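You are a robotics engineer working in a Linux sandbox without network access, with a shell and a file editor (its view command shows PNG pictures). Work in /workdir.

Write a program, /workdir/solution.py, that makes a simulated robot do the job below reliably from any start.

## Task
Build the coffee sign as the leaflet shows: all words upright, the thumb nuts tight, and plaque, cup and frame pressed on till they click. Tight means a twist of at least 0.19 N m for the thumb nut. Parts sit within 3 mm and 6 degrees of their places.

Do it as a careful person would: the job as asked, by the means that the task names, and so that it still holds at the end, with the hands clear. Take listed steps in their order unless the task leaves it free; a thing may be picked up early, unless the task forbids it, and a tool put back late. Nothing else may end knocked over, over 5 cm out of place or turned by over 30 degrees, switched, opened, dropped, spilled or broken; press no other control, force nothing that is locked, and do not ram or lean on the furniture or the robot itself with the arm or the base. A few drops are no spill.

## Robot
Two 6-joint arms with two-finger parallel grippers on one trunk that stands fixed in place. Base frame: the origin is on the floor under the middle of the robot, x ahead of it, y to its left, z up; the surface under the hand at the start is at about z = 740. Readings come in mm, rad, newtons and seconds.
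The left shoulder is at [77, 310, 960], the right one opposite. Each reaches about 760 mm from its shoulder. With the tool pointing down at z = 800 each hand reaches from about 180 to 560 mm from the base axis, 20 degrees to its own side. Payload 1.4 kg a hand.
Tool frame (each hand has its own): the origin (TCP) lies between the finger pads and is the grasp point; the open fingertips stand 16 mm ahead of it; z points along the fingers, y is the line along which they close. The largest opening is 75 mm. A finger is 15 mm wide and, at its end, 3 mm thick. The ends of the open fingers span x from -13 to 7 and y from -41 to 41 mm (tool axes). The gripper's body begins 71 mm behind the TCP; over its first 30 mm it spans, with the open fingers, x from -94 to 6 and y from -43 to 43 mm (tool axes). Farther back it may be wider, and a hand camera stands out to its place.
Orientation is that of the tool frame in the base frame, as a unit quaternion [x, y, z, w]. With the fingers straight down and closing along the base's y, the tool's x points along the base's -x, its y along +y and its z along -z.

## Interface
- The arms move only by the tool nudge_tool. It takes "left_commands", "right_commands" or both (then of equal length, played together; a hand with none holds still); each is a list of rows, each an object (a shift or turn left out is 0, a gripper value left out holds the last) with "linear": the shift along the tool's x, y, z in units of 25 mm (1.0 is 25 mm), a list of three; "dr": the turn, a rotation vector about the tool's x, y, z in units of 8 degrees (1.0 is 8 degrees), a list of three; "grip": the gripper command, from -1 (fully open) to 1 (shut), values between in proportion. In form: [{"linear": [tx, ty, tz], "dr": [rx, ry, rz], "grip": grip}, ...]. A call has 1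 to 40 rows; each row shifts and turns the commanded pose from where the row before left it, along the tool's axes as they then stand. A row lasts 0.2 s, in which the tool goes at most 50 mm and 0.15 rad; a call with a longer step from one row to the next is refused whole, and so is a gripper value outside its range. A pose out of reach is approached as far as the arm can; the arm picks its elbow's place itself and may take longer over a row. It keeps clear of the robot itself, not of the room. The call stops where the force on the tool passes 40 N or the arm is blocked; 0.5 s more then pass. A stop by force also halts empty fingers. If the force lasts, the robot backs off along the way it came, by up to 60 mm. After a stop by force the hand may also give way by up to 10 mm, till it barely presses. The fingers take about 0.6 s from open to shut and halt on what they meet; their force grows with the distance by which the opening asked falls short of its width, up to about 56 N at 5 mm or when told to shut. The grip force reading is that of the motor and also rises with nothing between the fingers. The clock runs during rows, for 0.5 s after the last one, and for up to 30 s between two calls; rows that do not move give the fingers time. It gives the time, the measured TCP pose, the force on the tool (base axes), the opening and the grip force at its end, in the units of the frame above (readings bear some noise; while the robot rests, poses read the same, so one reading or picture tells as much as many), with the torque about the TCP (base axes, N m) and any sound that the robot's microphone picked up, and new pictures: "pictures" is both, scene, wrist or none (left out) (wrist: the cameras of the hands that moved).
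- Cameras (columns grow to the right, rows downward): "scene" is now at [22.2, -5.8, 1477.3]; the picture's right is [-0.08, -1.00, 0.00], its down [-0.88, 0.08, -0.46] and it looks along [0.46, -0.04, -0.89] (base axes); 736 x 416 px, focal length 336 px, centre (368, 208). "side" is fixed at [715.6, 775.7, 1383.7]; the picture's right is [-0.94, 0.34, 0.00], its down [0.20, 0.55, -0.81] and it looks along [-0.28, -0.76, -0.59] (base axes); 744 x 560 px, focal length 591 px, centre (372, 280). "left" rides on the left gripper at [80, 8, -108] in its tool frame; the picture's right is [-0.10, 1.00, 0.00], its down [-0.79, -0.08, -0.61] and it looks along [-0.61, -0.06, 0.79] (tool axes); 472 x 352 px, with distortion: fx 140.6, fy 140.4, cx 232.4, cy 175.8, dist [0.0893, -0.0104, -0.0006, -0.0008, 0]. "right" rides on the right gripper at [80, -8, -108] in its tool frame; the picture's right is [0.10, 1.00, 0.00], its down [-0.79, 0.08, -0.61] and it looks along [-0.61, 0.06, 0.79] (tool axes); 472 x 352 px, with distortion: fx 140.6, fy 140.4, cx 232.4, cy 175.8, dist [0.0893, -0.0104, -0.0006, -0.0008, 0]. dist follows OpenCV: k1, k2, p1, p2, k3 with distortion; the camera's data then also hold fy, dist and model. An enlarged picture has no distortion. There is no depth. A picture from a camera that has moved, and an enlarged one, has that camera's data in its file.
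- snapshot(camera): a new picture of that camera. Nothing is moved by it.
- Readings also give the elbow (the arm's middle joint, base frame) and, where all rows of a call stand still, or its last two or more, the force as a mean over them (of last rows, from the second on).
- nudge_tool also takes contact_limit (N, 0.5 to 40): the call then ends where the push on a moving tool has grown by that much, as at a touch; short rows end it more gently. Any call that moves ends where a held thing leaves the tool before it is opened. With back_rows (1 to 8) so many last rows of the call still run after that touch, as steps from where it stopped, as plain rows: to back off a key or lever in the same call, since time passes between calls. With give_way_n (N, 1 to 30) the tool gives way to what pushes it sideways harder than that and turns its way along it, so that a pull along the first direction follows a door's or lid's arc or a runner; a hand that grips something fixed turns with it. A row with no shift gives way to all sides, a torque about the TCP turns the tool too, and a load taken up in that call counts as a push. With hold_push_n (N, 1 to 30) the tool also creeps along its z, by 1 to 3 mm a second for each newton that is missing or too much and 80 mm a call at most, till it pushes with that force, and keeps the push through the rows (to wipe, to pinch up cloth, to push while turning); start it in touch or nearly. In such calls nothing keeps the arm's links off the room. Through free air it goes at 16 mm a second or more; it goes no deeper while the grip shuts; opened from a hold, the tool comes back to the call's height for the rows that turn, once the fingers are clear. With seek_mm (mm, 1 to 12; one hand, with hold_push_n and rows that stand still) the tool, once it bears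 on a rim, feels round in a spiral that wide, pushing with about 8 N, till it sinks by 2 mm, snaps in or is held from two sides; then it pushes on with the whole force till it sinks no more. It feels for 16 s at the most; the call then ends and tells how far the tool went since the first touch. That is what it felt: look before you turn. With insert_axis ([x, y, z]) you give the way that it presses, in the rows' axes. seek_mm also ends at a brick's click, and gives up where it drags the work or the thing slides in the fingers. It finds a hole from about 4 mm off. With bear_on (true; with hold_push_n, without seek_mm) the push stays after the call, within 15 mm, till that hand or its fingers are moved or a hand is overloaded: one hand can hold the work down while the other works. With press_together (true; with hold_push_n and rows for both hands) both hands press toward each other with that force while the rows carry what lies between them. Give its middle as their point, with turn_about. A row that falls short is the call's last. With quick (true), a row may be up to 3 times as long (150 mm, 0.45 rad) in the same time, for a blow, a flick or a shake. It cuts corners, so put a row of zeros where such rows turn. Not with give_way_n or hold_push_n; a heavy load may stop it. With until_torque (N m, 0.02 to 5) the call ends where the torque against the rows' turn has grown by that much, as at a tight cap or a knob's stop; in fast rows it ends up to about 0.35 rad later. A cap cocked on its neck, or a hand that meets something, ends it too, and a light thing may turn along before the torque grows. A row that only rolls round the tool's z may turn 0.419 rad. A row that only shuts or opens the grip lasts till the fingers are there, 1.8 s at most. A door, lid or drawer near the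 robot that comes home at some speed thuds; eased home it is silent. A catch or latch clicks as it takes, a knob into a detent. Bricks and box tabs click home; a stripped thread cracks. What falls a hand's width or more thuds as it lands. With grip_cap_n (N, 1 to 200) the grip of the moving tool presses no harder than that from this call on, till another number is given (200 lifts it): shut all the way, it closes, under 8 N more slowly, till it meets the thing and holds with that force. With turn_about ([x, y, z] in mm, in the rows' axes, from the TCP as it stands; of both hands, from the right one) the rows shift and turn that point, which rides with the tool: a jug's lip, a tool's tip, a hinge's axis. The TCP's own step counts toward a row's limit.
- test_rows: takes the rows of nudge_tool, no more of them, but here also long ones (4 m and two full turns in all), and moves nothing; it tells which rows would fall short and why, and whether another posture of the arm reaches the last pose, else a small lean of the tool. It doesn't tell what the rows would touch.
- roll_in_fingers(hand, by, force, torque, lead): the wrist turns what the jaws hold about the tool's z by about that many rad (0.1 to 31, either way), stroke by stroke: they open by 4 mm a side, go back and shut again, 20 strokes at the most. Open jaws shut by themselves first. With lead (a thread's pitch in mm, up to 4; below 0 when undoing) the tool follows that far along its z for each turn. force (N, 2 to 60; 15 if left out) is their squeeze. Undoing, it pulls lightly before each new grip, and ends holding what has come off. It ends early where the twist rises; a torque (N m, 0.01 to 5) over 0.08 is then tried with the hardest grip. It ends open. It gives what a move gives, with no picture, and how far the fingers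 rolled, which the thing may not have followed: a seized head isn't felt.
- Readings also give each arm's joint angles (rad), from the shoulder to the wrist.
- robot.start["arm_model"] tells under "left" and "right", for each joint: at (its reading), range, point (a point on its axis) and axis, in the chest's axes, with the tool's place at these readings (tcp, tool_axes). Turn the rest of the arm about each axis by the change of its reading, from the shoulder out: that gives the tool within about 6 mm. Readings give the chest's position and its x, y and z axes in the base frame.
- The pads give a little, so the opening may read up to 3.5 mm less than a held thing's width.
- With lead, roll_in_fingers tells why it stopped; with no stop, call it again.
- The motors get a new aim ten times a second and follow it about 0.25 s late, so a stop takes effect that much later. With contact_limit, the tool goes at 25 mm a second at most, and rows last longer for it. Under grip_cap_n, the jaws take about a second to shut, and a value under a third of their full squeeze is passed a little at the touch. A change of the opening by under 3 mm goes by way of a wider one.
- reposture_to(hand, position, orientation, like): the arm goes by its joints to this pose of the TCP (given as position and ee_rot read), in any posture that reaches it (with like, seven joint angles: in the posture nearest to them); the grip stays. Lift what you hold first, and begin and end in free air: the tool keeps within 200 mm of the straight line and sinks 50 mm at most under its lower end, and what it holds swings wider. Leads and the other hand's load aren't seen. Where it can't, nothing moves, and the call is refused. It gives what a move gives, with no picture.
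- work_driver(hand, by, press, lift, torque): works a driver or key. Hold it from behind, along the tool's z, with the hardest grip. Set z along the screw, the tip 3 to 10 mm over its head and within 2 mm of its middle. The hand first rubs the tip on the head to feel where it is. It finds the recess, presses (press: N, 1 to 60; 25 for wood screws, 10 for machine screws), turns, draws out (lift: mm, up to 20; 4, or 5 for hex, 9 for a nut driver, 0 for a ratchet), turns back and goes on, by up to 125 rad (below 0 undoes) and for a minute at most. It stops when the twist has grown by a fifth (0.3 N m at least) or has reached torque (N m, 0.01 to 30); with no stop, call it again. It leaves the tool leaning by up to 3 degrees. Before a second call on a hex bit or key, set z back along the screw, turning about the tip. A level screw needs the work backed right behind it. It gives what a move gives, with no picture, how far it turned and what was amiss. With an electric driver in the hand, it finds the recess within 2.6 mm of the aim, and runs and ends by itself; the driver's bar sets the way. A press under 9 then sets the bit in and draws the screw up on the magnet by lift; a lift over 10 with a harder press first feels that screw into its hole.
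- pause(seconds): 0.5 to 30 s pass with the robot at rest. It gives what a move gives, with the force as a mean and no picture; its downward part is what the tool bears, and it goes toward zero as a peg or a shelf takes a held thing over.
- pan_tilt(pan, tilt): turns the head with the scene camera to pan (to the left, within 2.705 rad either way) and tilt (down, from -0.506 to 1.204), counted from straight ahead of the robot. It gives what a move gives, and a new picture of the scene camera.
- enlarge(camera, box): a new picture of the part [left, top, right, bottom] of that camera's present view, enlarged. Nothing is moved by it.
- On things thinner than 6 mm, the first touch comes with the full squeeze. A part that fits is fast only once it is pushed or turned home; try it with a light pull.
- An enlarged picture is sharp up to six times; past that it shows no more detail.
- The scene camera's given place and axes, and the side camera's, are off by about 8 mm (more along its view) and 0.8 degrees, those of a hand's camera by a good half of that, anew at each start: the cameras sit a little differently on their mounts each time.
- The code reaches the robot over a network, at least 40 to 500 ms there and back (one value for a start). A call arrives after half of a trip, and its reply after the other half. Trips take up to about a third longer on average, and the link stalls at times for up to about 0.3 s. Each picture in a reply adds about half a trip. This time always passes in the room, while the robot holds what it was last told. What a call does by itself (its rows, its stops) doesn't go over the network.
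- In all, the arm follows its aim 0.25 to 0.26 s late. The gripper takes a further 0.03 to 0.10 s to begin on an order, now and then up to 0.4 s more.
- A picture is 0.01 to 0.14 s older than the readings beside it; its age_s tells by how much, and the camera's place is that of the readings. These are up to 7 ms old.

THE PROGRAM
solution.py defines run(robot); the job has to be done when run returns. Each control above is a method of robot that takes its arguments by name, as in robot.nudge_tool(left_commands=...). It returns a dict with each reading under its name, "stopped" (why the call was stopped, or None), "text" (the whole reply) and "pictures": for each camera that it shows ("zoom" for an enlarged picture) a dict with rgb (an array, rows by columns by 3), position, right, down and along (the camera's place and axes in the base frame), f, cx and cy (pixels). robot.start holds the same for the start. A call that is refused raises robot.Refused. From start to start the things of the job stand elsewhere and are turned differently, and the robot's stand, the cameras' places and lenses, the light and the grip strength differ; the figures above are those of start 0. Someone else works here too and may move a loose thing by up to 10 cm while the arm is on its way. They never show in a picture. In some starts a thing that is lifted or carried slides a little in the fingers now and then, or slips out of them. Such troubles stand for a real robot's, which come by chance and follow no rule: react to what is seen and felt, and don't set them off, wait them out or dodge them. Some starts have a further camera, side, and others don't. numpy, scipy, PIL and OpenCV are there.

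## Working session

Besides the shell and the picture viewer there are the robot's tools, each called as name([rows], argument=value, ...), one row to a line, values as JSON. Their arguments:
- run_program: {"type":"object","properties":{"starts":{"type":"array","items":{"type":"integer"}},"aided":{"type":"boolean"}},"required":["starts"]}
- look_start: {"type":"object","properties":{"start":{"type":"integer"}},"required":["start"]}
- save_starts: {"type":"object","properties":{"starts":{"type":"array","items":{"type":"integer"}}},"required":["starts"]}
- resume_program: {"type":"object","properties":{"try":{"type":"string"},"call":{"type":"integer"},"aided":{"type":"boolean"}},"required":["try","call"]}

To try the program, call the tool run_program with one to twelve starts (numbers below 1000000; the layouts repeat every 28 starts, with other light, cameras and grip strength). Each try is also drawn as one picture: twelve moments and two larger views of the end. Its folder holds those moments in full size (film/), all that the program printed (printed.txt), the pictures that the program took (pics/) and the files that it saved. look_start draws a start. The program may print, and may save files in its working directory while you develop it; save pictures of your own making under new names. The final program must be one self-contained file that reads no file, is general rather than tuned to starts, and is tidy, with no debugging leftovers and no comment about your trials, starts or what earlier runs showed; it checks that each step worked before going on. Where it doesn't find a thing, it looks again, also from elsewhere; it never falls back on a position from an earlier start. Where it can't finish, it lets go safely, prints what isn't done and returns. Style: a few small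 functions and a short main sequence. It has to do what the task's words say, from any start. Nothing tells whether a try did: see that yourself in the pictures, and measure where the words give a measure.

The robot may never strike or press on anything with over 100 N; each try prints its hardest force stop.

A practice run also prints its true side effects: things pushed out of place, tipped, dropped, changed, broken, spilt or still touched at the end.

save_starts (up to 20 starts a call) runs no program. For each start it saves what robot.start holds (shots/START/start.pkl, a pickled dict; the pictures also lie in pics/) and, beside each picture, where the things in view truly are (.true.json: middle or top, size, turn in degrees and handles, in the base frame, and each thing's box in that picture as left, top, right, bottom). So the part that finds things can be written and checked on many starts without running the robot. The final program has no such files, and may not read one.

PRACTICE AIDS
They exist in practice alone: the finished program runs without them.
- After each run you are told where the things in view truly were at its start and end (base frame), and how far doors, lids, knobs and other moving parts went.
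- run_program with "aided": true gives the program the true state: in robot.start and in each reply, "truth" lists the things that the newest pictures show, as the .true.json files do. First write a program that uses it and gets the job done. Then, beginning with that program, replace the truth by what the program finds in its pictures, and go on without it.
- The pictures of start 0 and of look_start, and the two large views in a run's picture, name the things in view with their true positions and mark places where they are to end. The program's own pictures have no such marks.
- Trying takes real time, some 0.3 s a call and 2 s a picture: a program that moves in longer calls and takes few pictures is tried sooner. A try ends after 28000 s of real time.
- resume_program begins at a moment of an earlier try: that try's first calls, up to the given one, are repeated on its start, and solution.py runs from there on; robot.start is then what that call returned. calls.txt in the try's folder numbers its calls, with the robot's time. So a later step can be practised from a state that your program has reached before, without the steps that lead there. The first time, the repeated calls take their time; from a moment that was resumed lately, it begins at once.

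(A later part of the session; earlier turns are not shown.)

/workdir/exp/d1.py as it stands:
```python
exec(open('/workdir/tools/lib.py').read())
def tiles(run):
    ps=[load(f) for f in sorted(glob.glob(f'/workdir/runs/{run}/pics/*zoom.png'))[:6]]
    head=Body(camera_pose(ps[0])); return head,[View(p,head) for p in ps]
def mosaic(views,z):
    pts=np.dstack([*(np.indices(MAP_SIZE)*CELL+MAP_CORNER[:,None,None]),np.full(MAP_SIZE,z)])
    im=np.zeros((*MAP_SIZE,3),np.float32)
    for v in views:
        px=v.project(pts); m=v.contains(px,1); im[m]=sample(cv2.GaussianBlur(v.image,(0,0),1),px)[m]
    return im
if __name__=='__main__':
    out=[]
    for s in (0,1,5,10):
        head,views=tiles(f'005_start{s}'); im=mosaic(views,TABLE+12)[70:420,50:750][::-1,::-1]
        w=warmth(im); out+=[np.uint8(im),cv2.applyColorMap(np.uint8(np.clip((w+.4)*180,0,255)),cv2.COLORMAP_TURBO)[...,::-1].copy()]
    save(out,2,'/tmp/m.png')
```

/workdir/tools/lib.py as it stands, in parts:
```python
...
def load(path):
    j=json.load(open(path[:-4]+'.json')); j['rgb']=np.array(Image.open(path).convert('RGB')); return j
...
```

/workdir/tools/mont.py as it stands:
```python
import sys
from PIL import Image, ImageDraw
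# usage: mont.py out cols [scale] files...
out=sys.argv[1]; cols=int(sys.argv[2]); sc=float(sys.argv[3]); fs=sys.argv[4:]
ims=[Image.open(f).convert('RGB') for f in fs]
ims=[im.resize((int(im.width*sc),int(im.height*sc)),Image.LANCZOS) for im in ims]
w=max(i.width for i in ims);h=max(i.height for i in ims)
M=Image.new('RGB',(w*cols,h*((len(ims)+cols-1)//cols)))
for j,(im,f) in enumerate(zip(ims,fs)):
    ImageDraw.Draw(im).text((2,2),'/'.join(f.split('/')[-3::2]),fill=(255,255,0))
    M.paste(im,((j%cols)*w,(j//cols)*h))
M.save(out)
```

```bash
cd /workdir && grep -n "cup\|CUP\|MISHAP" runs/031_start116/log.txt | cut -c1-220 | head -50
```

```text
9:  find 1 [('CUP', 0.76, 233.0, -94.0, 3.0), ('CUP', 0.6, 711.0, -154.0, -24.0)]
46:  find 1 [('CUP', 0.75, 232.0, -94.0, 3.0)]
390:fetch cup 0.0 3.0 3.64
391:reach cup left [232.73 -93.24   2.91] [-0.93 -2.  ] -10.0
393: look left #111 [1.3  1.66 0.43 0.07 0.09 0.01] plaque:0.56 left rail:0.54 cup:0.33
394:MISHAP the cup is not where it should be
402:  find 1 [('CUP', 0.76, 233.0, -92.0, 3.0)]
404:fetch cup 0.0 3.0 3.64
405:reach cup left [233.13 -92.31   2.59] [-0.93 -2.  ] -10.0
407: look left #113 [0.93 1.34 0.46 0.02 0.12 0.03] left rail:0.57 cup:0.16
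408:MISHAP the cup is not where it should be
416:  find 1 [('CUP', 0.76, 233.0, -92.0, 3.0)]
418:fetch cup 0.0 3.0 3.64
419:reach cup left [233.03 -91.98   2.54] [-0.93 -2.  ] -10.0
421: look left #115 [0.94 1.34 0.34 0.07 0.12 0.14] left rail:0.56 cup:0.27
422:MISHAP the cup is not where it should be
430:  find 1 [('CUP', 0.76, 233.0, -92.0, 3.0)]
432:fetch cup 0.0 3.0 3.64
433:reach cup left [232.91 -91.65   2.5 ] [-0.93 -2.  ] -10.0
435: look left #117 [0.55 1.89 0.43 0.02 0.11 0.04] left rail:0.55 cup:0.38
436:MISHAP the cup is not where it should be
444:  find 1 [('CUP', 0.76, 233.0, -91.0, 2.0)]
446:fetch cup 0.0 3.0 3.64
447:reach cup left [232.82 -91.35   2.46] [-0.93 -2.  ] -10.0
449: look left #119 [0.72 2.14 0.47 0.02 0.11 0.02] left rail:0.57 cup:0.34
450:MISHAP the cup is not where it should be
458:  find 1 [('CUP', 0.76, 233.0, -91.0, 2.0)]
```

```bash
cd /workdir && n=$(grep -n "^fetch cup" runs/031_start127/log.txt | head -1 | cut -d: -f1); sed -n "$n,\$p" runs/031_start127/log.txt | grep -v "  find\|  ink" | cut -c1-220 | head -70
```

```text
fetch cup 0.0 12.0 12.07
reach cup right [ 428.53 -434.98  -48.2 ] [ 1. -2.] 0.0
 look right #108 [ 0.47 -0.23 -0.22 -0.09  0.05  0.15] right rail:0.56 cup:0.82
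 gripped 25.6 [-0.2 -0.2  2.7]
 look right #109 [-1.1   1.49  0.26 -0.51  0.41  0.32] board:0.86 cup:0.77
  in hand [ 0.57 -0.17 -2.48 -0.28  1.42 -0.78]
 look right #110 [ 1.35  0.03  0.12  0.04  0.03 -0.3 ] board:0.85 cup:0.77
  in hand [ 0.19 -0.07  0.   -0.76 -0.97 -0.22]
 miss [-1.53  0.14 -0.33  0.94 -0.8   0.28]
 look right #111 [-0.21  0.05 -0.3  -0.12 -0.05  0.02] board:0.85 cup:0.76
  in hand [ 0.21 -0.08 -0.   -0.75 -1.04 -0.18]
 miss [ 0.36  0.45  0.4  -0.01 -0.03 -0.04]
 look right #112 [ 0.05 -0.19  0.08  0.01 -0.05 -0.02] board:0.85 cup:0.76
  in hand [ 0.23 -0.08 -0.04 -0.8  -0.97 -0.2 ]
 miss [-0.25 -0.06 -0.32 -0.04  0.08 -0.07]
  pushed 18.9 0.9 [-1.  -2.9 21.1] [ -1.34   1.36 -11.79]
 look right #113 [-0.63  0.37 -0.17 -0.05  0.35  0.24] board:0.87 cup:0.77
  in hand [ 0.12 -0.05  0.06 -0.72 -0.96 -0.24]
 depth [-0.89 -0.45  0.69 -0.24  1.18 -0.24] 1.15
    heard: snap
 look right #114 [-0.4   0.27  0.65  0.17 -0.4   0.11] board:0.92
reach cup right [ 394.13 -226.01  -86.58] [0.87 0.5 ] 0.0
 look right #115 [-0.37  0.13 -0.5  -0.19 -0.02  0.03] board:0.90
  pushed 16.36 2.0 [-1.  -3.3 27.3] [-2.72  0.5  -5.3 ]
reach cup right [ 393.23 -225.21  -86.23] [0.87 0.5 ] 0.0
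 look right #116 [ 0.04 -0.01 -0.59 -0.16 -0.01 -0.  ] board:0.89
  pushed 13.09 0.4 [-0.3 -4.1 26.9] [-1.67  0.82 -4.1 ]
reach cup right [ 393.36 -225.28  -86.26] [0.87 0.5 ] 0.0
 look right #117 [ 0.11  0.01 -0.48 -0.12 -0.03 -0.01] board:0.88
  pushed 16.36 1.3 [-0.9 -3.4 27.6] [-2.78  0.44 -4.88]
MISHAP the cup does not click home
== checkpoint 799  1871 s
  head [-0.4   1.02  2.97  0.33 -0.09  0.36]  board:0.90 CO tag:0.97 FF tag:0.95 EE tag:0.92 CO nut:0.85 FF nut:0.83 EE nut:0.88 cup:0.84
  head [ 0.07  0.5   2.88  0.3  -0.12  0.38] #118 board:0.90 CO tag:0.97 FF tag:0.95 EE tag:0.92 CO nut:0.85 FF nut:0.83 EE nut:0.87 cup:0.84
reach cup right [ 393.58 -226.05  -86.57] [0.87 0.5 ] 0.0
 look right #119 [ 0.01  0.09 -0.33 -0.18 -0.05  0.  ] board:0.89
  pushed 16.36 1.6 [-1.7 -4.7 29.5] [-2.54  1.22 -5.21]
reach cup right [ 393.46 -226.41  -86.44] [0.87 0.5 ] 0.0
 look right #120 [-0.33 -0.05 -0.63 -0.2  -0.05  0.02] board:0.88
  pushed 13.09 1.5 [-0.7 -4.2 27.6] [-2.2   0.67 -4.01]
reach cup right [ 393.16 -225.15  -86.24] [0.87 0.5 ] 0.0
 look right #121 [ 0.04  0.02 -0.49 -0.19 -0.03 -0.  ] board:0.89
  pushed 16.36 1.5 [-1.8 -3.7 28. ] [-1.51  1.15 -4.73]
MISHAP the cup does not click home
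== checkpoint 849  1942 s
  head [-0.01  0.76  2.87  0.32 -0.12  0.37]  board:0.90 CO tag:0.97 FF tag:0.95 EE tag:0.92 CO nut:0.84 FF nut:0.81 EE nut:0.87 cup:0.84
  head [ 0.4   0.35  2.79  0.3  -0.14  0.39] #122 board:0.90 CO tag:0.97 FF tag:0.95 EE tag:0.92 CO nut:0.84 FF nut:0.81 EE nut:0.87 cup:0.84
reach cup right [ 393.65 -226.    -86.61] [0.87 0.5 ] 0.0
 look right #123 [-0.17  0.06  0.03 -0.2  -0.02  0.02] board:0.89
  pushed 16.36 1.9 [ 0.4 -4.1 28.4] [-3.67  0.32 -6.04]
reach cup right [ 393.26 -225.68  -86.42] [0.87 0.5 ] 0.0
 look right #124 [-0.24  0.   -0.49 -0.18 -0.03  0.02] board:0.89
  pushed 13.09 0.9 [-0.4 -3.7 26.1] [-1.78  0.34 -4.22]
reach cup right [ 392.96 -224.93  -86.21] [0.87 0.5 ] 0.0
 look right #125 [ 0.06 -0.02 -0.28 -0.15  0.03 -0.01] board:0.89
  pushed 16.36 1.0 [-0.9 -4.3 26.6] [-2.14  0.63 -4.23]
MISHAP the cup does not click home
== checkpoint 899  2015 s
  head [-0.08  0.87  3.02  0.33 -0.1   0.34]  board:0.90 CO tag:0.97 FF tag:0.95 EE tag:0.92 CO nut:0.84 FF nut:0.81 EE nut:0.87 cup:0.84
  head [ 0.5   0.34  2.93  0.3  -0.14  0.35] #126 board:0.89 CO tag:0.97 FF tag:0.94 EE tag:0.92 CO nut:0.84 FF nut:0.81 EE nut:0.86 cup:0.85
reach cup right [ 393.82 -226.08  -86.58] [0.87 0.5 ] 0.0
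 look right #127 [-0.1   0.08 -0.29 -0.11 -0.12  0.01] board:0.89
  pushed 16.36 2.0 [-0.9 -3.3 28.1] [-2.83  1.47 -5.69]
reach cup right [ 393.33 -225.97  -86.51] [0.87 0.5 ] 0.0
 look right #128 [ 0.08  0.02 -0.42 -0.15  0.01 -0.  ] board:0.89
  pushed 16.36 0.7 [-0.4 -3.5 28. ] [-1.34  0.36 -4.86]
reach cup right [ 393.5  -226.34  -86.48] [0.87 0.5 ] 0.0
 look right #129 [-0.26 -0.01 -0.27 -0.14  0.    0.02] board:0.89
  pushed 16.36 1.5 [-1.2 -3.1 28.9] [-3.92  0.53 -6.51]
MISHAP the cup does not click home
```

```bash
cd /workdir && sed -n 386,408p runs/031_start116/log.txt | cut -c1-250; ls runs/031_start116/dbg | grep "^11[0-3]"; python3 tools/mont.py /tmp/m.jpg 2 0.55 runs/031_start116/dbg/111a.jpg runs/031_start116/dbg/113a.jpg runs/031_start116/dbg/112d.jpg runs/031_start116/dbg/112c.jpg
```

```text
 gripped 24.6 [3.5 2.1 1.5]
STOP stopped in row 14 (right hand): the torque grew by the amount asked; the commanded pose is now the measured one
  tight 89.19 [0.   0.16 0.27 0.34 0.38 0.39 0.52]
== checkpoint 728  1807 s
fetch cup 0.0 3.0 3.64
reach cup left [232.73 -93.24   2.91] [-0.93 -2.  ] -10.0
  poor [0.38, 0.35, 0.16]
 look left #111 [1.3  1.66 0.43 0.07 0.09 0.01] plaque:0.56 left rail:0.54 cup:0.33
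MISHAP the cup is not where it should be
== checkpoint 732  1814 s
  find 1 [('BOARD', 0.85, 446.0, 6.0, -103.0)]
  head [ 0.75 -5.72 -9.46  0.13 -0.51  0.48]  board:0.89 CO tag:0.91 FF tag:0.89 EE tag:0.94 CO nut:0.81 FF nut:0.86 EE nut:0.89
  find 2 [('LONG_RAIL', 0.94, 438.0, -211.0, 177.0), ('LONG_RAIL', 0.88, 423.0, -159.0, -1.0)]
  find 1 [('PLAQUE', 0.97, 369.0, 274.0, -67.0)]
  ink [5.0554404, 5.5159845]
  find 2 [('SHORT_RAIL', 0.83, 513.0, -301.0, 20.0), ('SHORT_RAIL', 0.83, 513.0, -383.0, 178.0)]
  find 1 [('CUP', 0.76, 233.0, -92.0, 3.0)]
  head [-0.39 -5.9  -9.86  0.11 -0.45  0.45] #112 board:0.89 CO tag:0.91 FF tag:0.89 EE tag:0.94 CO nut:0.81 FF nut:0.85 EE nut:0.88
fetch cup 0.0 3.0 3.64
reach cup left [233.13 -92.31   2.59] [-0.93 -2.  ] -10.0
  poor [0.14, 0.12, 0.05]
 look left #113 [0.93 1.34 0.46 0.02 0.12 0.03] left rail:0.57 cup:0.16
MISHAP the cup is not where it should be
110.pkl
110a.jpg
111.pkl
111a.jpg
112a.jpg
112b.jpg
112c.jpg
112d.jpg
112e.jpg
112f.jpg
113.pkl
113a.jpg
```

View /tmp/m.jpg

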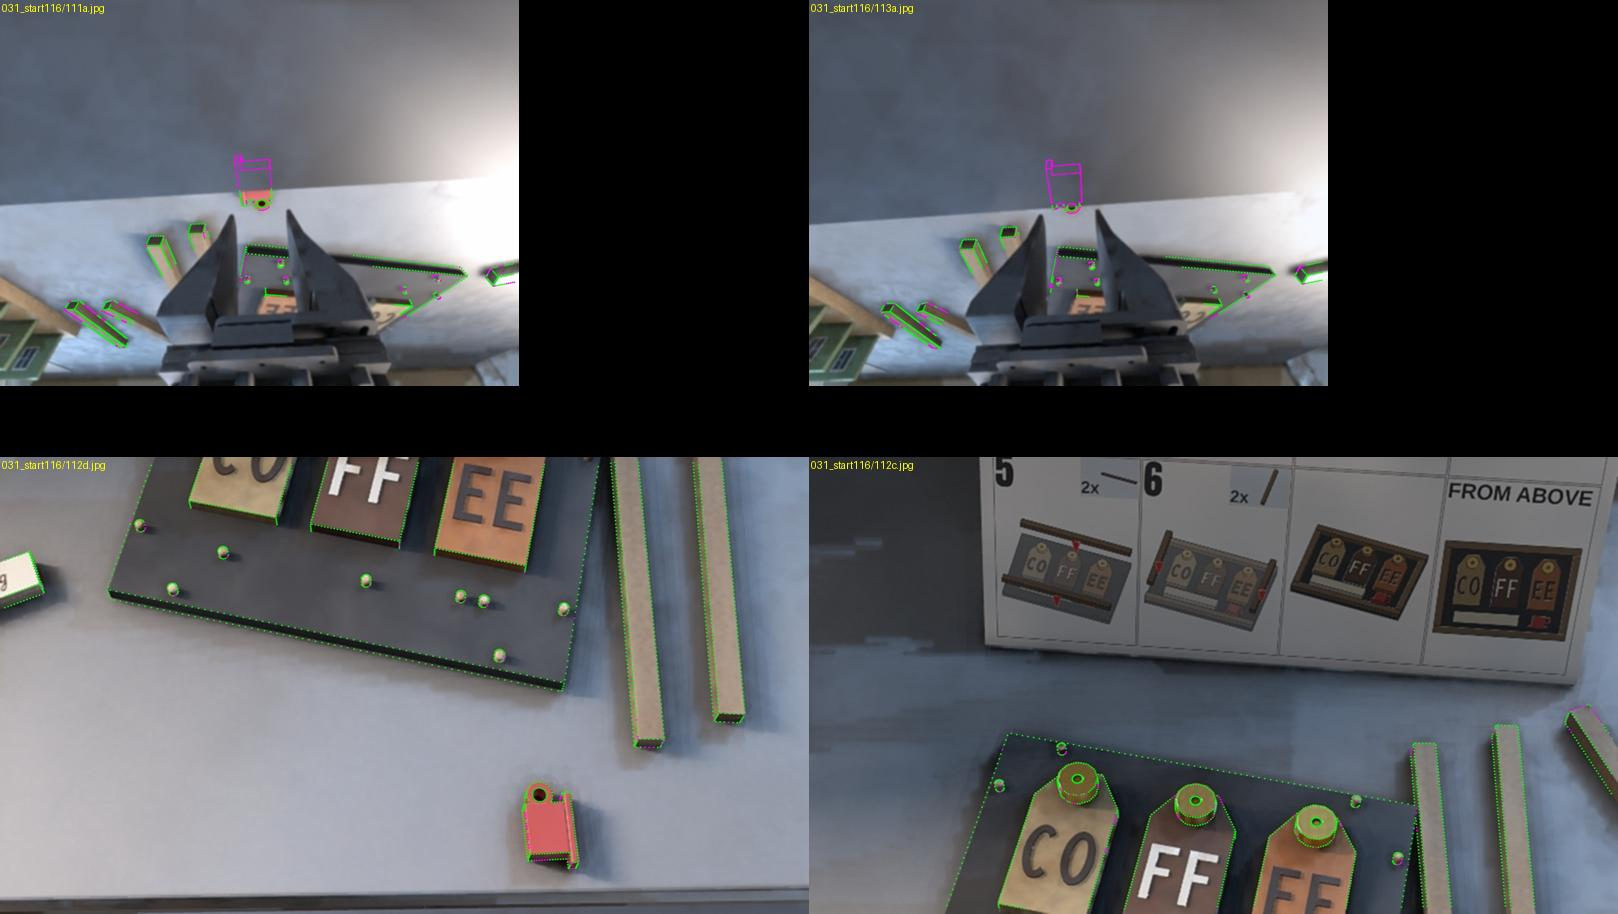

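```bash
cd /workdir && python3 - <<'E'
import pickle,numpy as np
np.set_printoptions(precision=2,suppress=True)
for n in (111,113,115,117,119):
    d=pickle.load(open(f'runs/031_start116/dbg/{n}.pkl','rb'))
    im,f,c,name,P,L=d['views'][0]; print(n,P[:3,3],P[:3,2],im.shape,f,c)
E
ls runs/031_start116/film | head -20
```

```text
111 [133.29 -90.27 907.72] [ 0.74 -0.02 -0.68] (351, 472, 3) 201.6 [234.8 220.8]
113 [127.98 -90.18 908.02] [ 0.74 -0.03 -0.67] (351, 472, 3) 201.6 [234.8 220.8]
115 [129.13 -89.2  910.37] [ 0.74 -0.03 -0.67] (351, 472, 3) 201.6 [234.8 220.8]
117 [133.32 -88.8  910.01] [ 0.74 -0.03 -0.67] (351, 472, 3) 201.6 [234.8 220.8]
119 [131.71 -86.8  908.93] [ 0.74 -0.03 -0.67] (351, 472, 3) 201.6 [234.8 220.8]
00_0s.png
01_68s.png
02_120s.png
03_231s.png
04_365s.png
05_562s.png
06_818s.png
07_1012s.png
08_1246s.png
09_1623s.png
10_1872s.png
11_1961s.png
```

View /workdir/runs/031_start116/film.png

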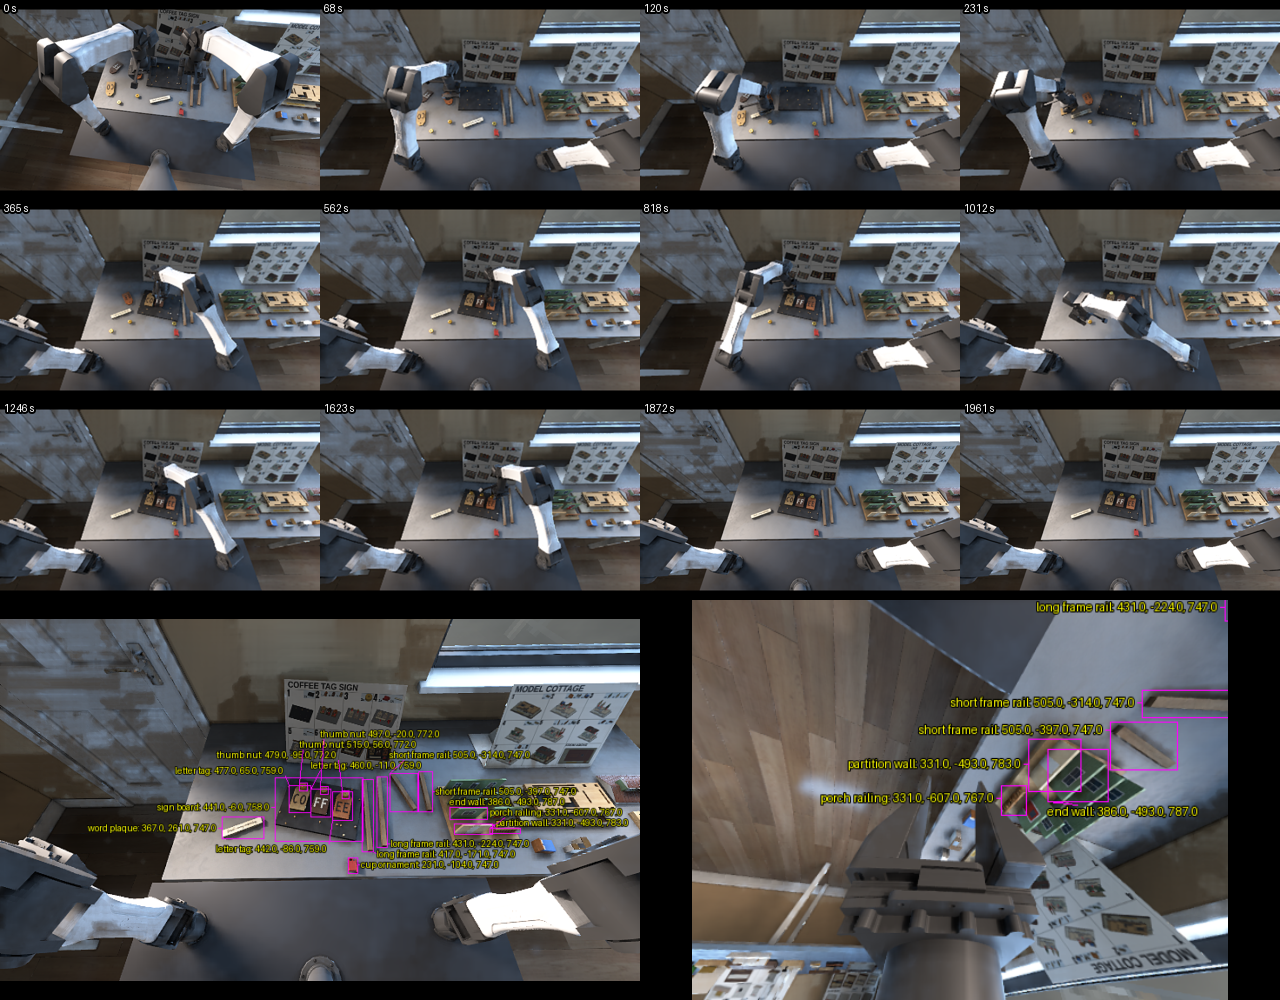

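```bash
cd /workdir && cat start0/pics/000_side.json | head -c 600; echo; cat start0/pics/000_scene.json | head -c 600; python3 tools/mont.py /tmp/m.jpg 2 1.2 shots/0/pics/000_side.png shots/0/pics/000_scene.png; ls shots/0/pics
```

```text
{"position": [715.6, 775.7, 1383.7], "right": [-0.9402, 0.3406, 0.0], "down": [0.2004, 0.5531, -0.8087], "along": [-0.2755, -0.7603, -0.5882], "f": 591.3, "cx": 372.0, "cy": 280.0, "age_s": 0.023}
{"position": [22.2, -5.8, 1477.3], "right": [-0.0846, -0.9964, 0.0], "down": [-0.8849, 0.0752, -0.4596], "along": [0.458, -0.0389, -0.8881], "f": 336.3, "cx": 368.0, "cy": 208.0, "age_s": 0.038}000_left.json
000_left.png
000_left.true.json
000_right.json
000_right.png
000_right.true.json
000_scene.json
000_scene.png
000_scene.true.json
000_side.json
000_side.png
000_side.true.json
```

View /tmp/m.jpg

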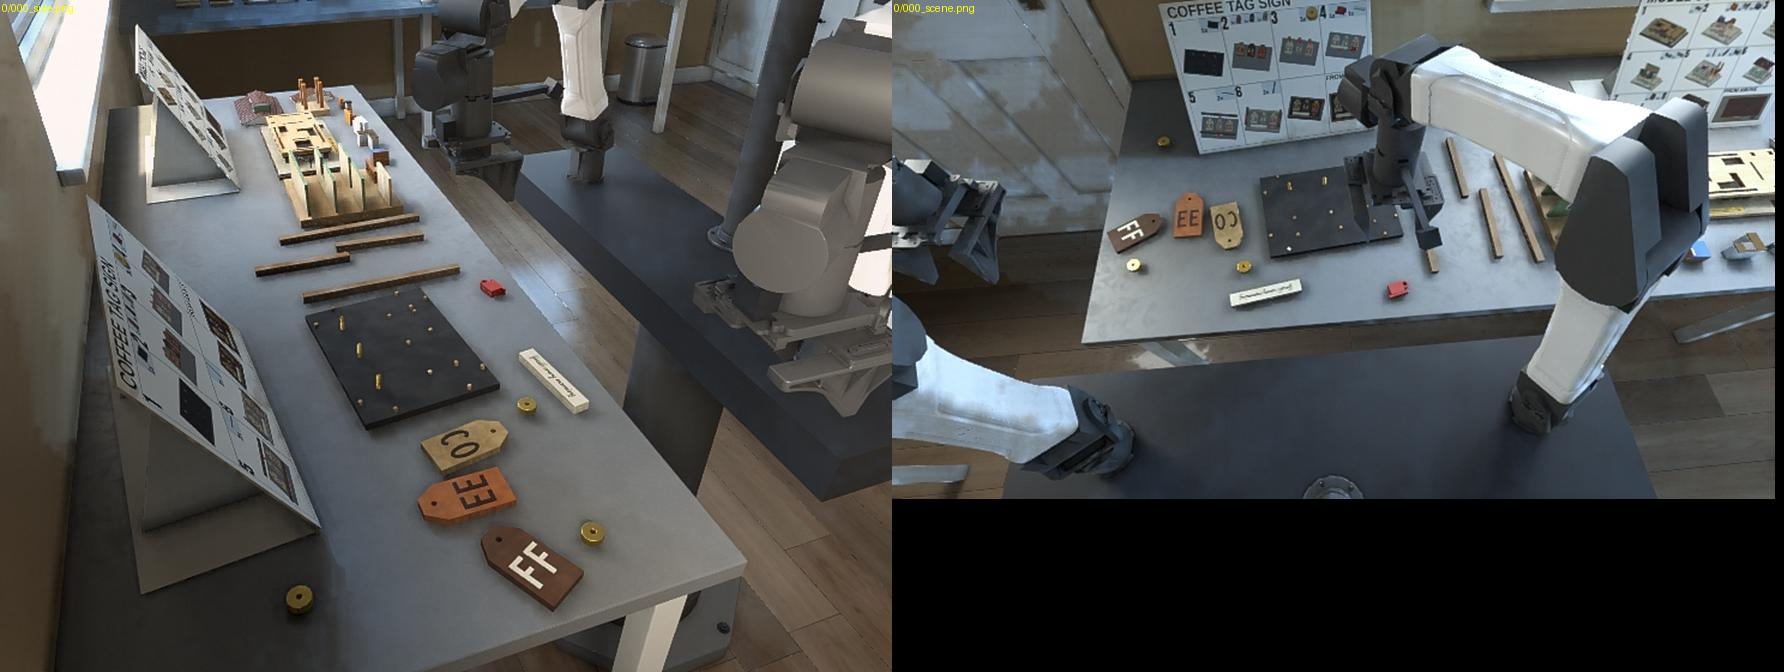

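```bash
cd /workdir && python3 - <<'E'
import json,numpy as np,pickle
np.set_printoptions(precision=1,suppress=True)
def ray(j,u,v):
    c=json.load(open(j)); return np.array(c['position']),np.array(c['along'])+np.array(c['right'])*(u-c['cx'])/c['f']+np.array(c['down'])*(v-c['cy'])/c['f']
S='shots/0/pics/000_side.json';H='shots/0/pics/000_scene.json'
d=pickle.load(open('runs/031_start116/dbg/111.pkl','rb')); im,f,c,name,P,L=d['views'][0]
W=(P[:3,3],P[:3,:3]@np.array([0,(173-c[1])/f,1]))
for z in (870,880,890,900):
    out=[]
    for o,r in (ray(S,835/1.2,458/1.2),ray(S,519/1.2,157/1.2),ray(H,147/1.2,378/1.2),ray(H,647/1.2,335/1.2),W):
        out.append((o+r*(z-o[2])/r[2])[:2])
    print(z,*out)
o,r=ray(S,823/1.2,500/1.2)
for z in (830,840,850): print(z,(o+r*(z-o[2])/r[2]))
E
python3 - <<'E'
import pickle,glob,numpy as np
rows=[]
for f in glob.glob('/workdir/runs/03[01]_*/dbg/*.pkl'):
    d=pickle.load(open(f,'rb')); P=d['views'][0][4]; rows.append((*P[:3,3].round(),f[14:]))
rows.sort()
for r in rows[:25]: print(*r)
E
```

```text
870 [181.6 437.6] [ 151.  -380.9] [162.1 412.5] [ 162.5 -332.5] [158.9 -90.8]
880 [192.  444.2] [ 162.  -358.4] [159.8 405.6] [ 160.2 -327.1] [152.1 -90.7]
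890 [202.4 450.8] [ 173.  -335.8] [157.5 398.7] [ 157.9 -321.8] [145.3 -90.5]
900 [212.8 457.3] [ 184.  -313.3] [155.2 391.8] [ 155.6 -316.4] [138.5 -90.4]
830 [195.4 453.  830. ]
840 [204.8 458.9 840. ]
850 [214.2 464.7 850. ]
128.0 -90.0 908.0 031_start116/dbg/113.pkl
129.0 -89.0 910.0 031_start116/dbg/115.pkl
132.0 -87.0 909.0 031_start116/dbg/119.pkl
133.0 -90.0 908.0 031_start116/dbg/111.pkl
133.0 -89.0 910.0 031_start116/dbg/117.pkl
183.0 -151.0 820.0 030_start7/dbg/039.pkl
201.0 296.0 939.0 031_start116/dbg/050.pkl
207.0 56.0 922.0 031_start123/dbg/111.pkl
210.0 54.0 917.0 031_start123/dbg/112.pkl
213.0 41.0 917.0 031_start123/dbg/113.pkl
230.0 325.0 904.0 031_start123/dbg/023.pkl
232.0 -452.0 926.0 031_start128/dbg/105.pkl
244.0 -138.0 826.0 030_start18/dbg/030.pkl
246.0 -98.0 836.0 030_start18/dbg/048.pkl
254.0 5.0 899.0 031_start116/dbg/032.pkl
256.0 395.0 923.0 031_start116/dbg/019.pkl
257.0 -66.0 967.0 030_start7/dbg/005.pkl
257.0 173.0 907.0 030_start18/dbg/014.pkl
258.0 -55.0 961.0 031_start118/dbg/005.pkl
261.0 57.0 911.0 030_start23/dbg/014.pkl
263.0 -181.0 923.0 031_start128/dbg/014.pkl
264.0 26.0 965.0 030_start7/dbg/011.pkl
265.0 99.0 881.0 031_start116/dbg/072.pkl
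268.0 4.0 963.0 031_start128/dbg/011.pkl
268.0 48.0 969.0 031_start123/dbg/011.pkl
```

```bash
cd /workdir && grep -B4 "held thing left" runs/02[2-9]_*/log.txt runs/03*/log.txt | grep -v "poor\|look\|^--" | sed -e 's/runs\///; s/\/log.txt//; s/the commanded pose.*//' | cut -c1-150; python3 tools/sum.py '031_*' | cut -c1-200 | head -60
```

```text
022_start48-fetch EE nut 0.0 0.0 1.44
022_start48-reach EE nut right [399.78 111.7    2.24] [ 0.71 -0.71] 0.0
022_start48- gripped 24.6 [-0.5  0.2  2.2]
022_start48:STOP stopped in row 2 (right hand): the held thing left the tool; 
026_start56-reach CO nut left [399.63 364.64  84.76] [-3.15 -0.85] 12.0
026_start56- gripped 23.7 [-0.4 -0.3  0.5]
026_start56-    heard: thud
026_start56:STOP stopped in row 14 (left hand): the held thing left the tool; 
027_start73- stopover 14.98
027_start73-reach FF tag left [683.17 287.78 128.47] [-0.   26.92] -44.0
027_start73- gripped 54.5 [ 4.2 -0.9  3.2]
027_start73:STOP stopped in row 6 (left hand): the held thing left the tool; 
027_start73-reach FF tag left [681.24 285.39 127.4 ] [-0.   25.82] -37.0
027_start73- gripped 54.7 [-6.6  0.3  0.4]
027_start73-put FF tag [496.  144.  157.5]
027_start73:STOP stopped in row 9 (left hand): the held thing left the tool; 
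027_start75-reach plaque left [ 358.36  212.84 -126.44] [1. 0.] 0.0
027_start75- gripped 23.2 [-0.9  1.8  2.9]
027_start75:STOP stopped in row 6 (left hand): the held thing left the tool; 
027_start75-fetch EE tag 1000.0 0.0 1000.0
027_start75-reach plaque left [512.67 322.28  45.47] [1. 0.] 0.0
027_start75- gripped 23.2 [-4.8 -0.2  0.9]
027_start75:STOP stopped in row 6 (left hand): the held thing left the tool; 
027_start75- stopover 7.4
027_start75-reach EE nut left [625.63 461.16  81.7 ] [-1.15  4.31] -29.0
027_start75- gripped 23.7 [-6.6 -2.3  0.1]
027_start75:STOP stopped in row 9 (left hand): the held thing left the tool; 
028_start102-reach FF nut left [346.41 220.44 115.71] [ 0.26 -0.97] 0.0
028_start102- gripped 24.9 [0.3 0.  1. ]
028_start102-put FF nut [352. 112.   0.]
028_start102:STOP stopped in row 6 (left hand): the held thing left the tool; 
030_start7- gripped 24.6 [ 3.5 -1.5  0.9]
030_start7-put FF nut [ 336.   -160.     74.54]
030_start7:STOP stopped in row 1 (left hand): the held thing left the tool; 
031_start123-fetch EE tag 0.0 0.48 4.45
031_start123-reach EE tag left [512.76 287.86 179.9 ] [ -0.   -22.82] -20.0
031_start123- gripped 54.9 [1.  0.3 3. ]
031_start123:STOP stopped in row 14 (left hand): the held thing left the tool; 
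031_start123-fetch CO nut 0.0 0.0 0.0
031_start123-reach CO nut left [292.24 265.34 171.49] [0. 1.] 0.0
031_start123- gripped 24.6 [ 0.5 -1.   1.1]
031_start123:STOP stopped in row 18 (left hand): the held thing left the tool; 
== 031_start108
98: cup R0 put?plaque R0 putboard R-20 | 167: CO tag L-10 put L0m?m d18.8 d0.7 | 220: FF tag L-29?mmm d16.3 d0.9 | 291: EE tag L0 put L-29mmm d16.8? d1.2 | 463: CO nut L0mmm d0.7 TL180/-10? x13 h26.1 
== 031_start115
118: EE nut R0 put?cup R-10 put?plaque L0 putboard R0 | 176: CO tag L-10mmmm d15.9 d1.8 | 250: FF tag L-20mmmmm d17.6? d1.0 | 318: EE tag L-20 put R-20mm d16.6 d0.6 | 522: CO nut L-20mm d0.8 TL120/-20
== 031_start116
73: plaque L0 putboard L0 | 128: CO tag L0 put L-10mm d16.1 d1.1 | 201: FF tag L-10 put R-10mmm d16.3 d1.2 | 262: EE tag L0 put R0?mm d17.4 d0.8 | 430: CO nut L12mmm d0.5 TL150/-29 x15 h25.6 q0.41 | 5
== 031_start118
74: plaque L0 putboard L0 | 113: CO tag L-10mm d17.6 d0.8 | 163: FF tag L-10mmm? d16.4 d1.1 | 205: EE tag L-20mm d18.0 d0.9 | 346: CO nut L0?mm d-0.1 TL180/-10 x13 h25.9 q0.45 | 538: FF nut L12mmmm d-
== 031_start121
92: cup R0 putplaque R0 putboard R-20 | 147: CO tag L-10 put L-10?m d16.5 d0.5 | 188: FF tag L-20??mm d15.6 d1.5 | 225: EE tag L-37mm d16.9 d0.9 | 414: CO nut L-20mm d0.1 TL120/-20 x19 h25.7 q0.50 | 5
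== 031_start123
55: board L0 | 91: CO tag L0mm d17.1 d0.7 | 133: FF tag L-10mm d17.7 d0.4 | 165: EE tag L-29 put L-20 STOP:stopped in row 14 (left hand): the held thing left the  !the EE tag slipped out of the finger
== 031_start125
93: EE nut R0 putcup R0 put?board R0 | 149: CO tag L-10?mmmm d16.9 d0.5 | 225: FF tag L-10 put L-20?mmmm d18.0 d1.3 | 286: EE tag L-44mmmm d18.6 d0.6 | 466: CO nut L-20mm d0.2 TL120/-29?? x19 h25.5 q0
== 031_start126
110: EE nut L0 putcup R0 put?plaque L0 putboard L0 | 152: CO tag L-10mm d16.4 d0.9 | 202: FF tag L-20mmm d17.5 d0.7 | 296: EE tag L-10mmmmm d23.5? d12.1 d0.7 | 480: CO nut L0?mmmm?m? d-0.3 TL180/-20? 
== 031_start127
73: plaque R0 putboard R0 | 116: CO tag L-20mm d16.0 d1.2 | 206: FF tag L-44 put R-29 put R-20mmm d17.4 d1.2 | 260: EE tag L-20? put R-29m d17.1 d0.6 | 437: CO nut L0 put R0?mmm? d0.3 TR180/-20? x13 h
== 031_start128
92: CO nut R0 putplaque R0 putboard R0 | 146: CO tag R-20mmm d17.9 d0.6 | 218: FF tag L-37 put R0mmm d17.3 d0.7 | 293: EE tag L-10 put R0mmm d17.4 d0.7 | 429: CO nut L-29mm d0.4 TR210/-10 x11 h25.1 q0
== 031_start129
95: EE nut R0 putcup R0 putboard R0 | 143: CO tag L-10mm d16.6 d1.0 | 220: FF tag L-44 put?? L-20mmm d16.5 d1.2 | 285: EE tag L-10 put R-37mm d17.4 d0.5 | 517: CO nut L-20mmmmm d0.5 TL120/-29 x19 h25.
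== 031_start131
90: cup L0 put?plaque L0 putboard L0 | 154: CO tag L-10 put L0mm? d17.8? d2.0 | 196: FF tag L-10mm? d16.8 d0.3 | 281: EE tag L0 RAKE L28 put L-10mm? d17.7 d1.2 | 418: CO nut L0mmm d-0.0 TL210/-10 x11 
```

```bash
cd /workdir && cat exp/d7.py; cat tools/lib.py; cat tools/ed.py; cat exp/m13.py; ls runs/031_start123/pics | head -20; ls runs/031_start123 | head; df -h . | tail -1
```

```text
# offline: board finder on the last survey's tiles, with the last state
__name__='x'; exec(open('/workdir/exp/d1.py').read())
def last_state(run): 
    n=max(int(f.split('state')[1][:-4]) for f in glob.glob(f'/workdir/runs/{run}/state*.pkl')); return restore(None,run,n)
def surveys(run):
    fs=sorted(glob.glob(f'/workdir/runs/{run}/pics/*.png'),key=lambda f:int(os.path.basename(f).split('_')[0]))
    return [fs[k+1:k+7] for k,f in enumerate(fs) if 'scene' in f and '/000_' not in f and len(fs[k+1:k+7])==6]
def go(run,k):
    b=last_state(run); ps=[load(f) for f in surveys(run)[k]]; b.head.parent.local=camera_pose(ps[0]); views=[View(p,b.head) for p in ps]
    ov=Overview(views); area = np.zeros(MAP_SIZE, np.uint8); stamp(area, rectangle(160, 840, -660, 660), 1); area=(area>0)&(b.fixtures<TABLE+20)
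    riders=[p for p in b.parts if p.parent is b.board]
    print(run,len(surveys(run)),'old',tw(b.board.pose)[[0,1,5]],round(ov.verify(BOARD,b.board.pose,[],riders)[0],2),'area',area[cells(b.board.pose[:,3])],[tw(g)[[0,1,5]].round() for g in ov.guesses(BOARD,area)[:4]])
    return b,views,ov
if sys.argv[0].endswith('d7.py'):
    out=[]
    for run in sys.argv[1:]:
        b,views,ov=go(run,-3); im=mosaic(views,TABLE+12); im[...,0]+=(b.fixtures-TABLE)/2+40*(b.fixtures>TABLE); im[...,1]+=30*b.tabletop
        out.append(np.uint8(np.clip(im,0,255))[50:440,40:760][::-1,::-1].copy())
    save(out,2,'/tmp/m.png')
import glob,json,pickle,sys,os
_f=sorted(glob.glob('/workdir/src/[a-y]_*.py')); _f.insert(1,'/workdir/tools/dev.py'); src=''.join(open(f).read() for f in _f)
exec(compile(src,'/workdir/_all.py','exec')); open('/workdir/_all.py','w').write(src)
_LOG[0]=sys.stdout
from PIL import Image
np.set_printoptions(precision=2,suppress=True,linewidth=200)
def load(path):
    j=json.load(open(path[:-4]+'.json')); j['rgb']=np.array(Image.open(path).convert('RGB')); return j
def save(ims,cols,out='/workdir/pics/a.png'):
    w=max(i.shape[1] for i in ims);h=max(i.shape[0] for i in ims)
    M=Image.new('RGB',(w*cols,h*((len(ims)+cols-1)//cols)))
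    for j,im in enumerate(ims): M.paste(Image.fromarray(im),((j%cols)*w,(j//cols)*h))
    M.save(out)
def tw(T):
    t=twist(T); t[3:]/=DEG; return t
SH={'sign board':BOARD,'letter tag':TAG,'long frame rail':LONG_RAIL,'short frame rail':SHORT_RAIL,'word plaque':PLAQUE,'cup ornament':CUP,'thumb nut':NUT}
def truth(start):
    th={}
    for f in glob.glob(f'/workdir/shots/{start%28}/pics/*.true.json'):
        for t in json.load(open(f))['things']: th[(t['name'],tuple(t['centre']))]=t
    out=[]
    for (n,c),t in sorted(th.items()):
        if n in SH:
            T=flat(c[0],c[1],(t['yaw']+(90 if n.startswith('short') else 0))*DEG)
            if n.startswith('cup'): T=T@pose((-3.8,2,0))
            out.append(Body(T,SH[n],name=n))
    return out
def sub(f,a,b):
    p='/workdir/src/'+f+'.py' if '/' not in f else f; s=open(p).read(); assert s.count(a)==1,(f,s.count(a),a); open(p,'w').write(s.replace(a,b))

def cut(f,start,end,new):
    p='/workdir/src/'+f+'.py'; s=open(p).read(); i=s.index(start); j=s.index(end,i+1) if end else len(s); open(p,'w').write(s[:i]+new+s[j:])
_line_up=line_up; _seen=set(); _rnd=np.random.default_rng()
def line_up(bench, arm, seat, height):
    part=arm.held
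    if part.name in ("cup","left rail") and part.name+"f" not in _seen and _rnd.random()<.4:
        _seen.add(part.name+"f"); raise Failure("test")
    if part.name not in _seen:
        _seen.add(part.name); _seen.add(part.name+"f"); a=_rnd.uniform(0,6.28); r={NUT:1.8,TAG:2.0,SHORT_RAIL:1.5}.get(part.shape,2.4)
        bias=(r*np.cos(a),r*np.sin(a),0) if part.shape is not SHORT_RAIL else (r*np.sign(np.cos(a)),.5*np.sin(a),0)
        note("bias",np.array(bias)); seat=Body(seat.local@pose(bias),parent=seat.parent)
    _line_up(bench,arm,seat,height)
000_left.json
000_left.png
000_right.json
000_right.png
000_scene.json
000_scene.png
000_side.json
000_side.png
004_scene.json
004_scene.png
005_zoom.json
005_zoom.png
006_zoom.json
006_zoom.png
007_zoom.json
007_zoom.png
008_zoom.json
008_zoom.png
009_zoom.json
009_zoom.png
calls.txt
dbg
film
film.png
log.txt
pics
printed.txt
solution.py
state1077.pkl
state1164.pkl
/dev/vda        252G   20G   63G  24% /
```

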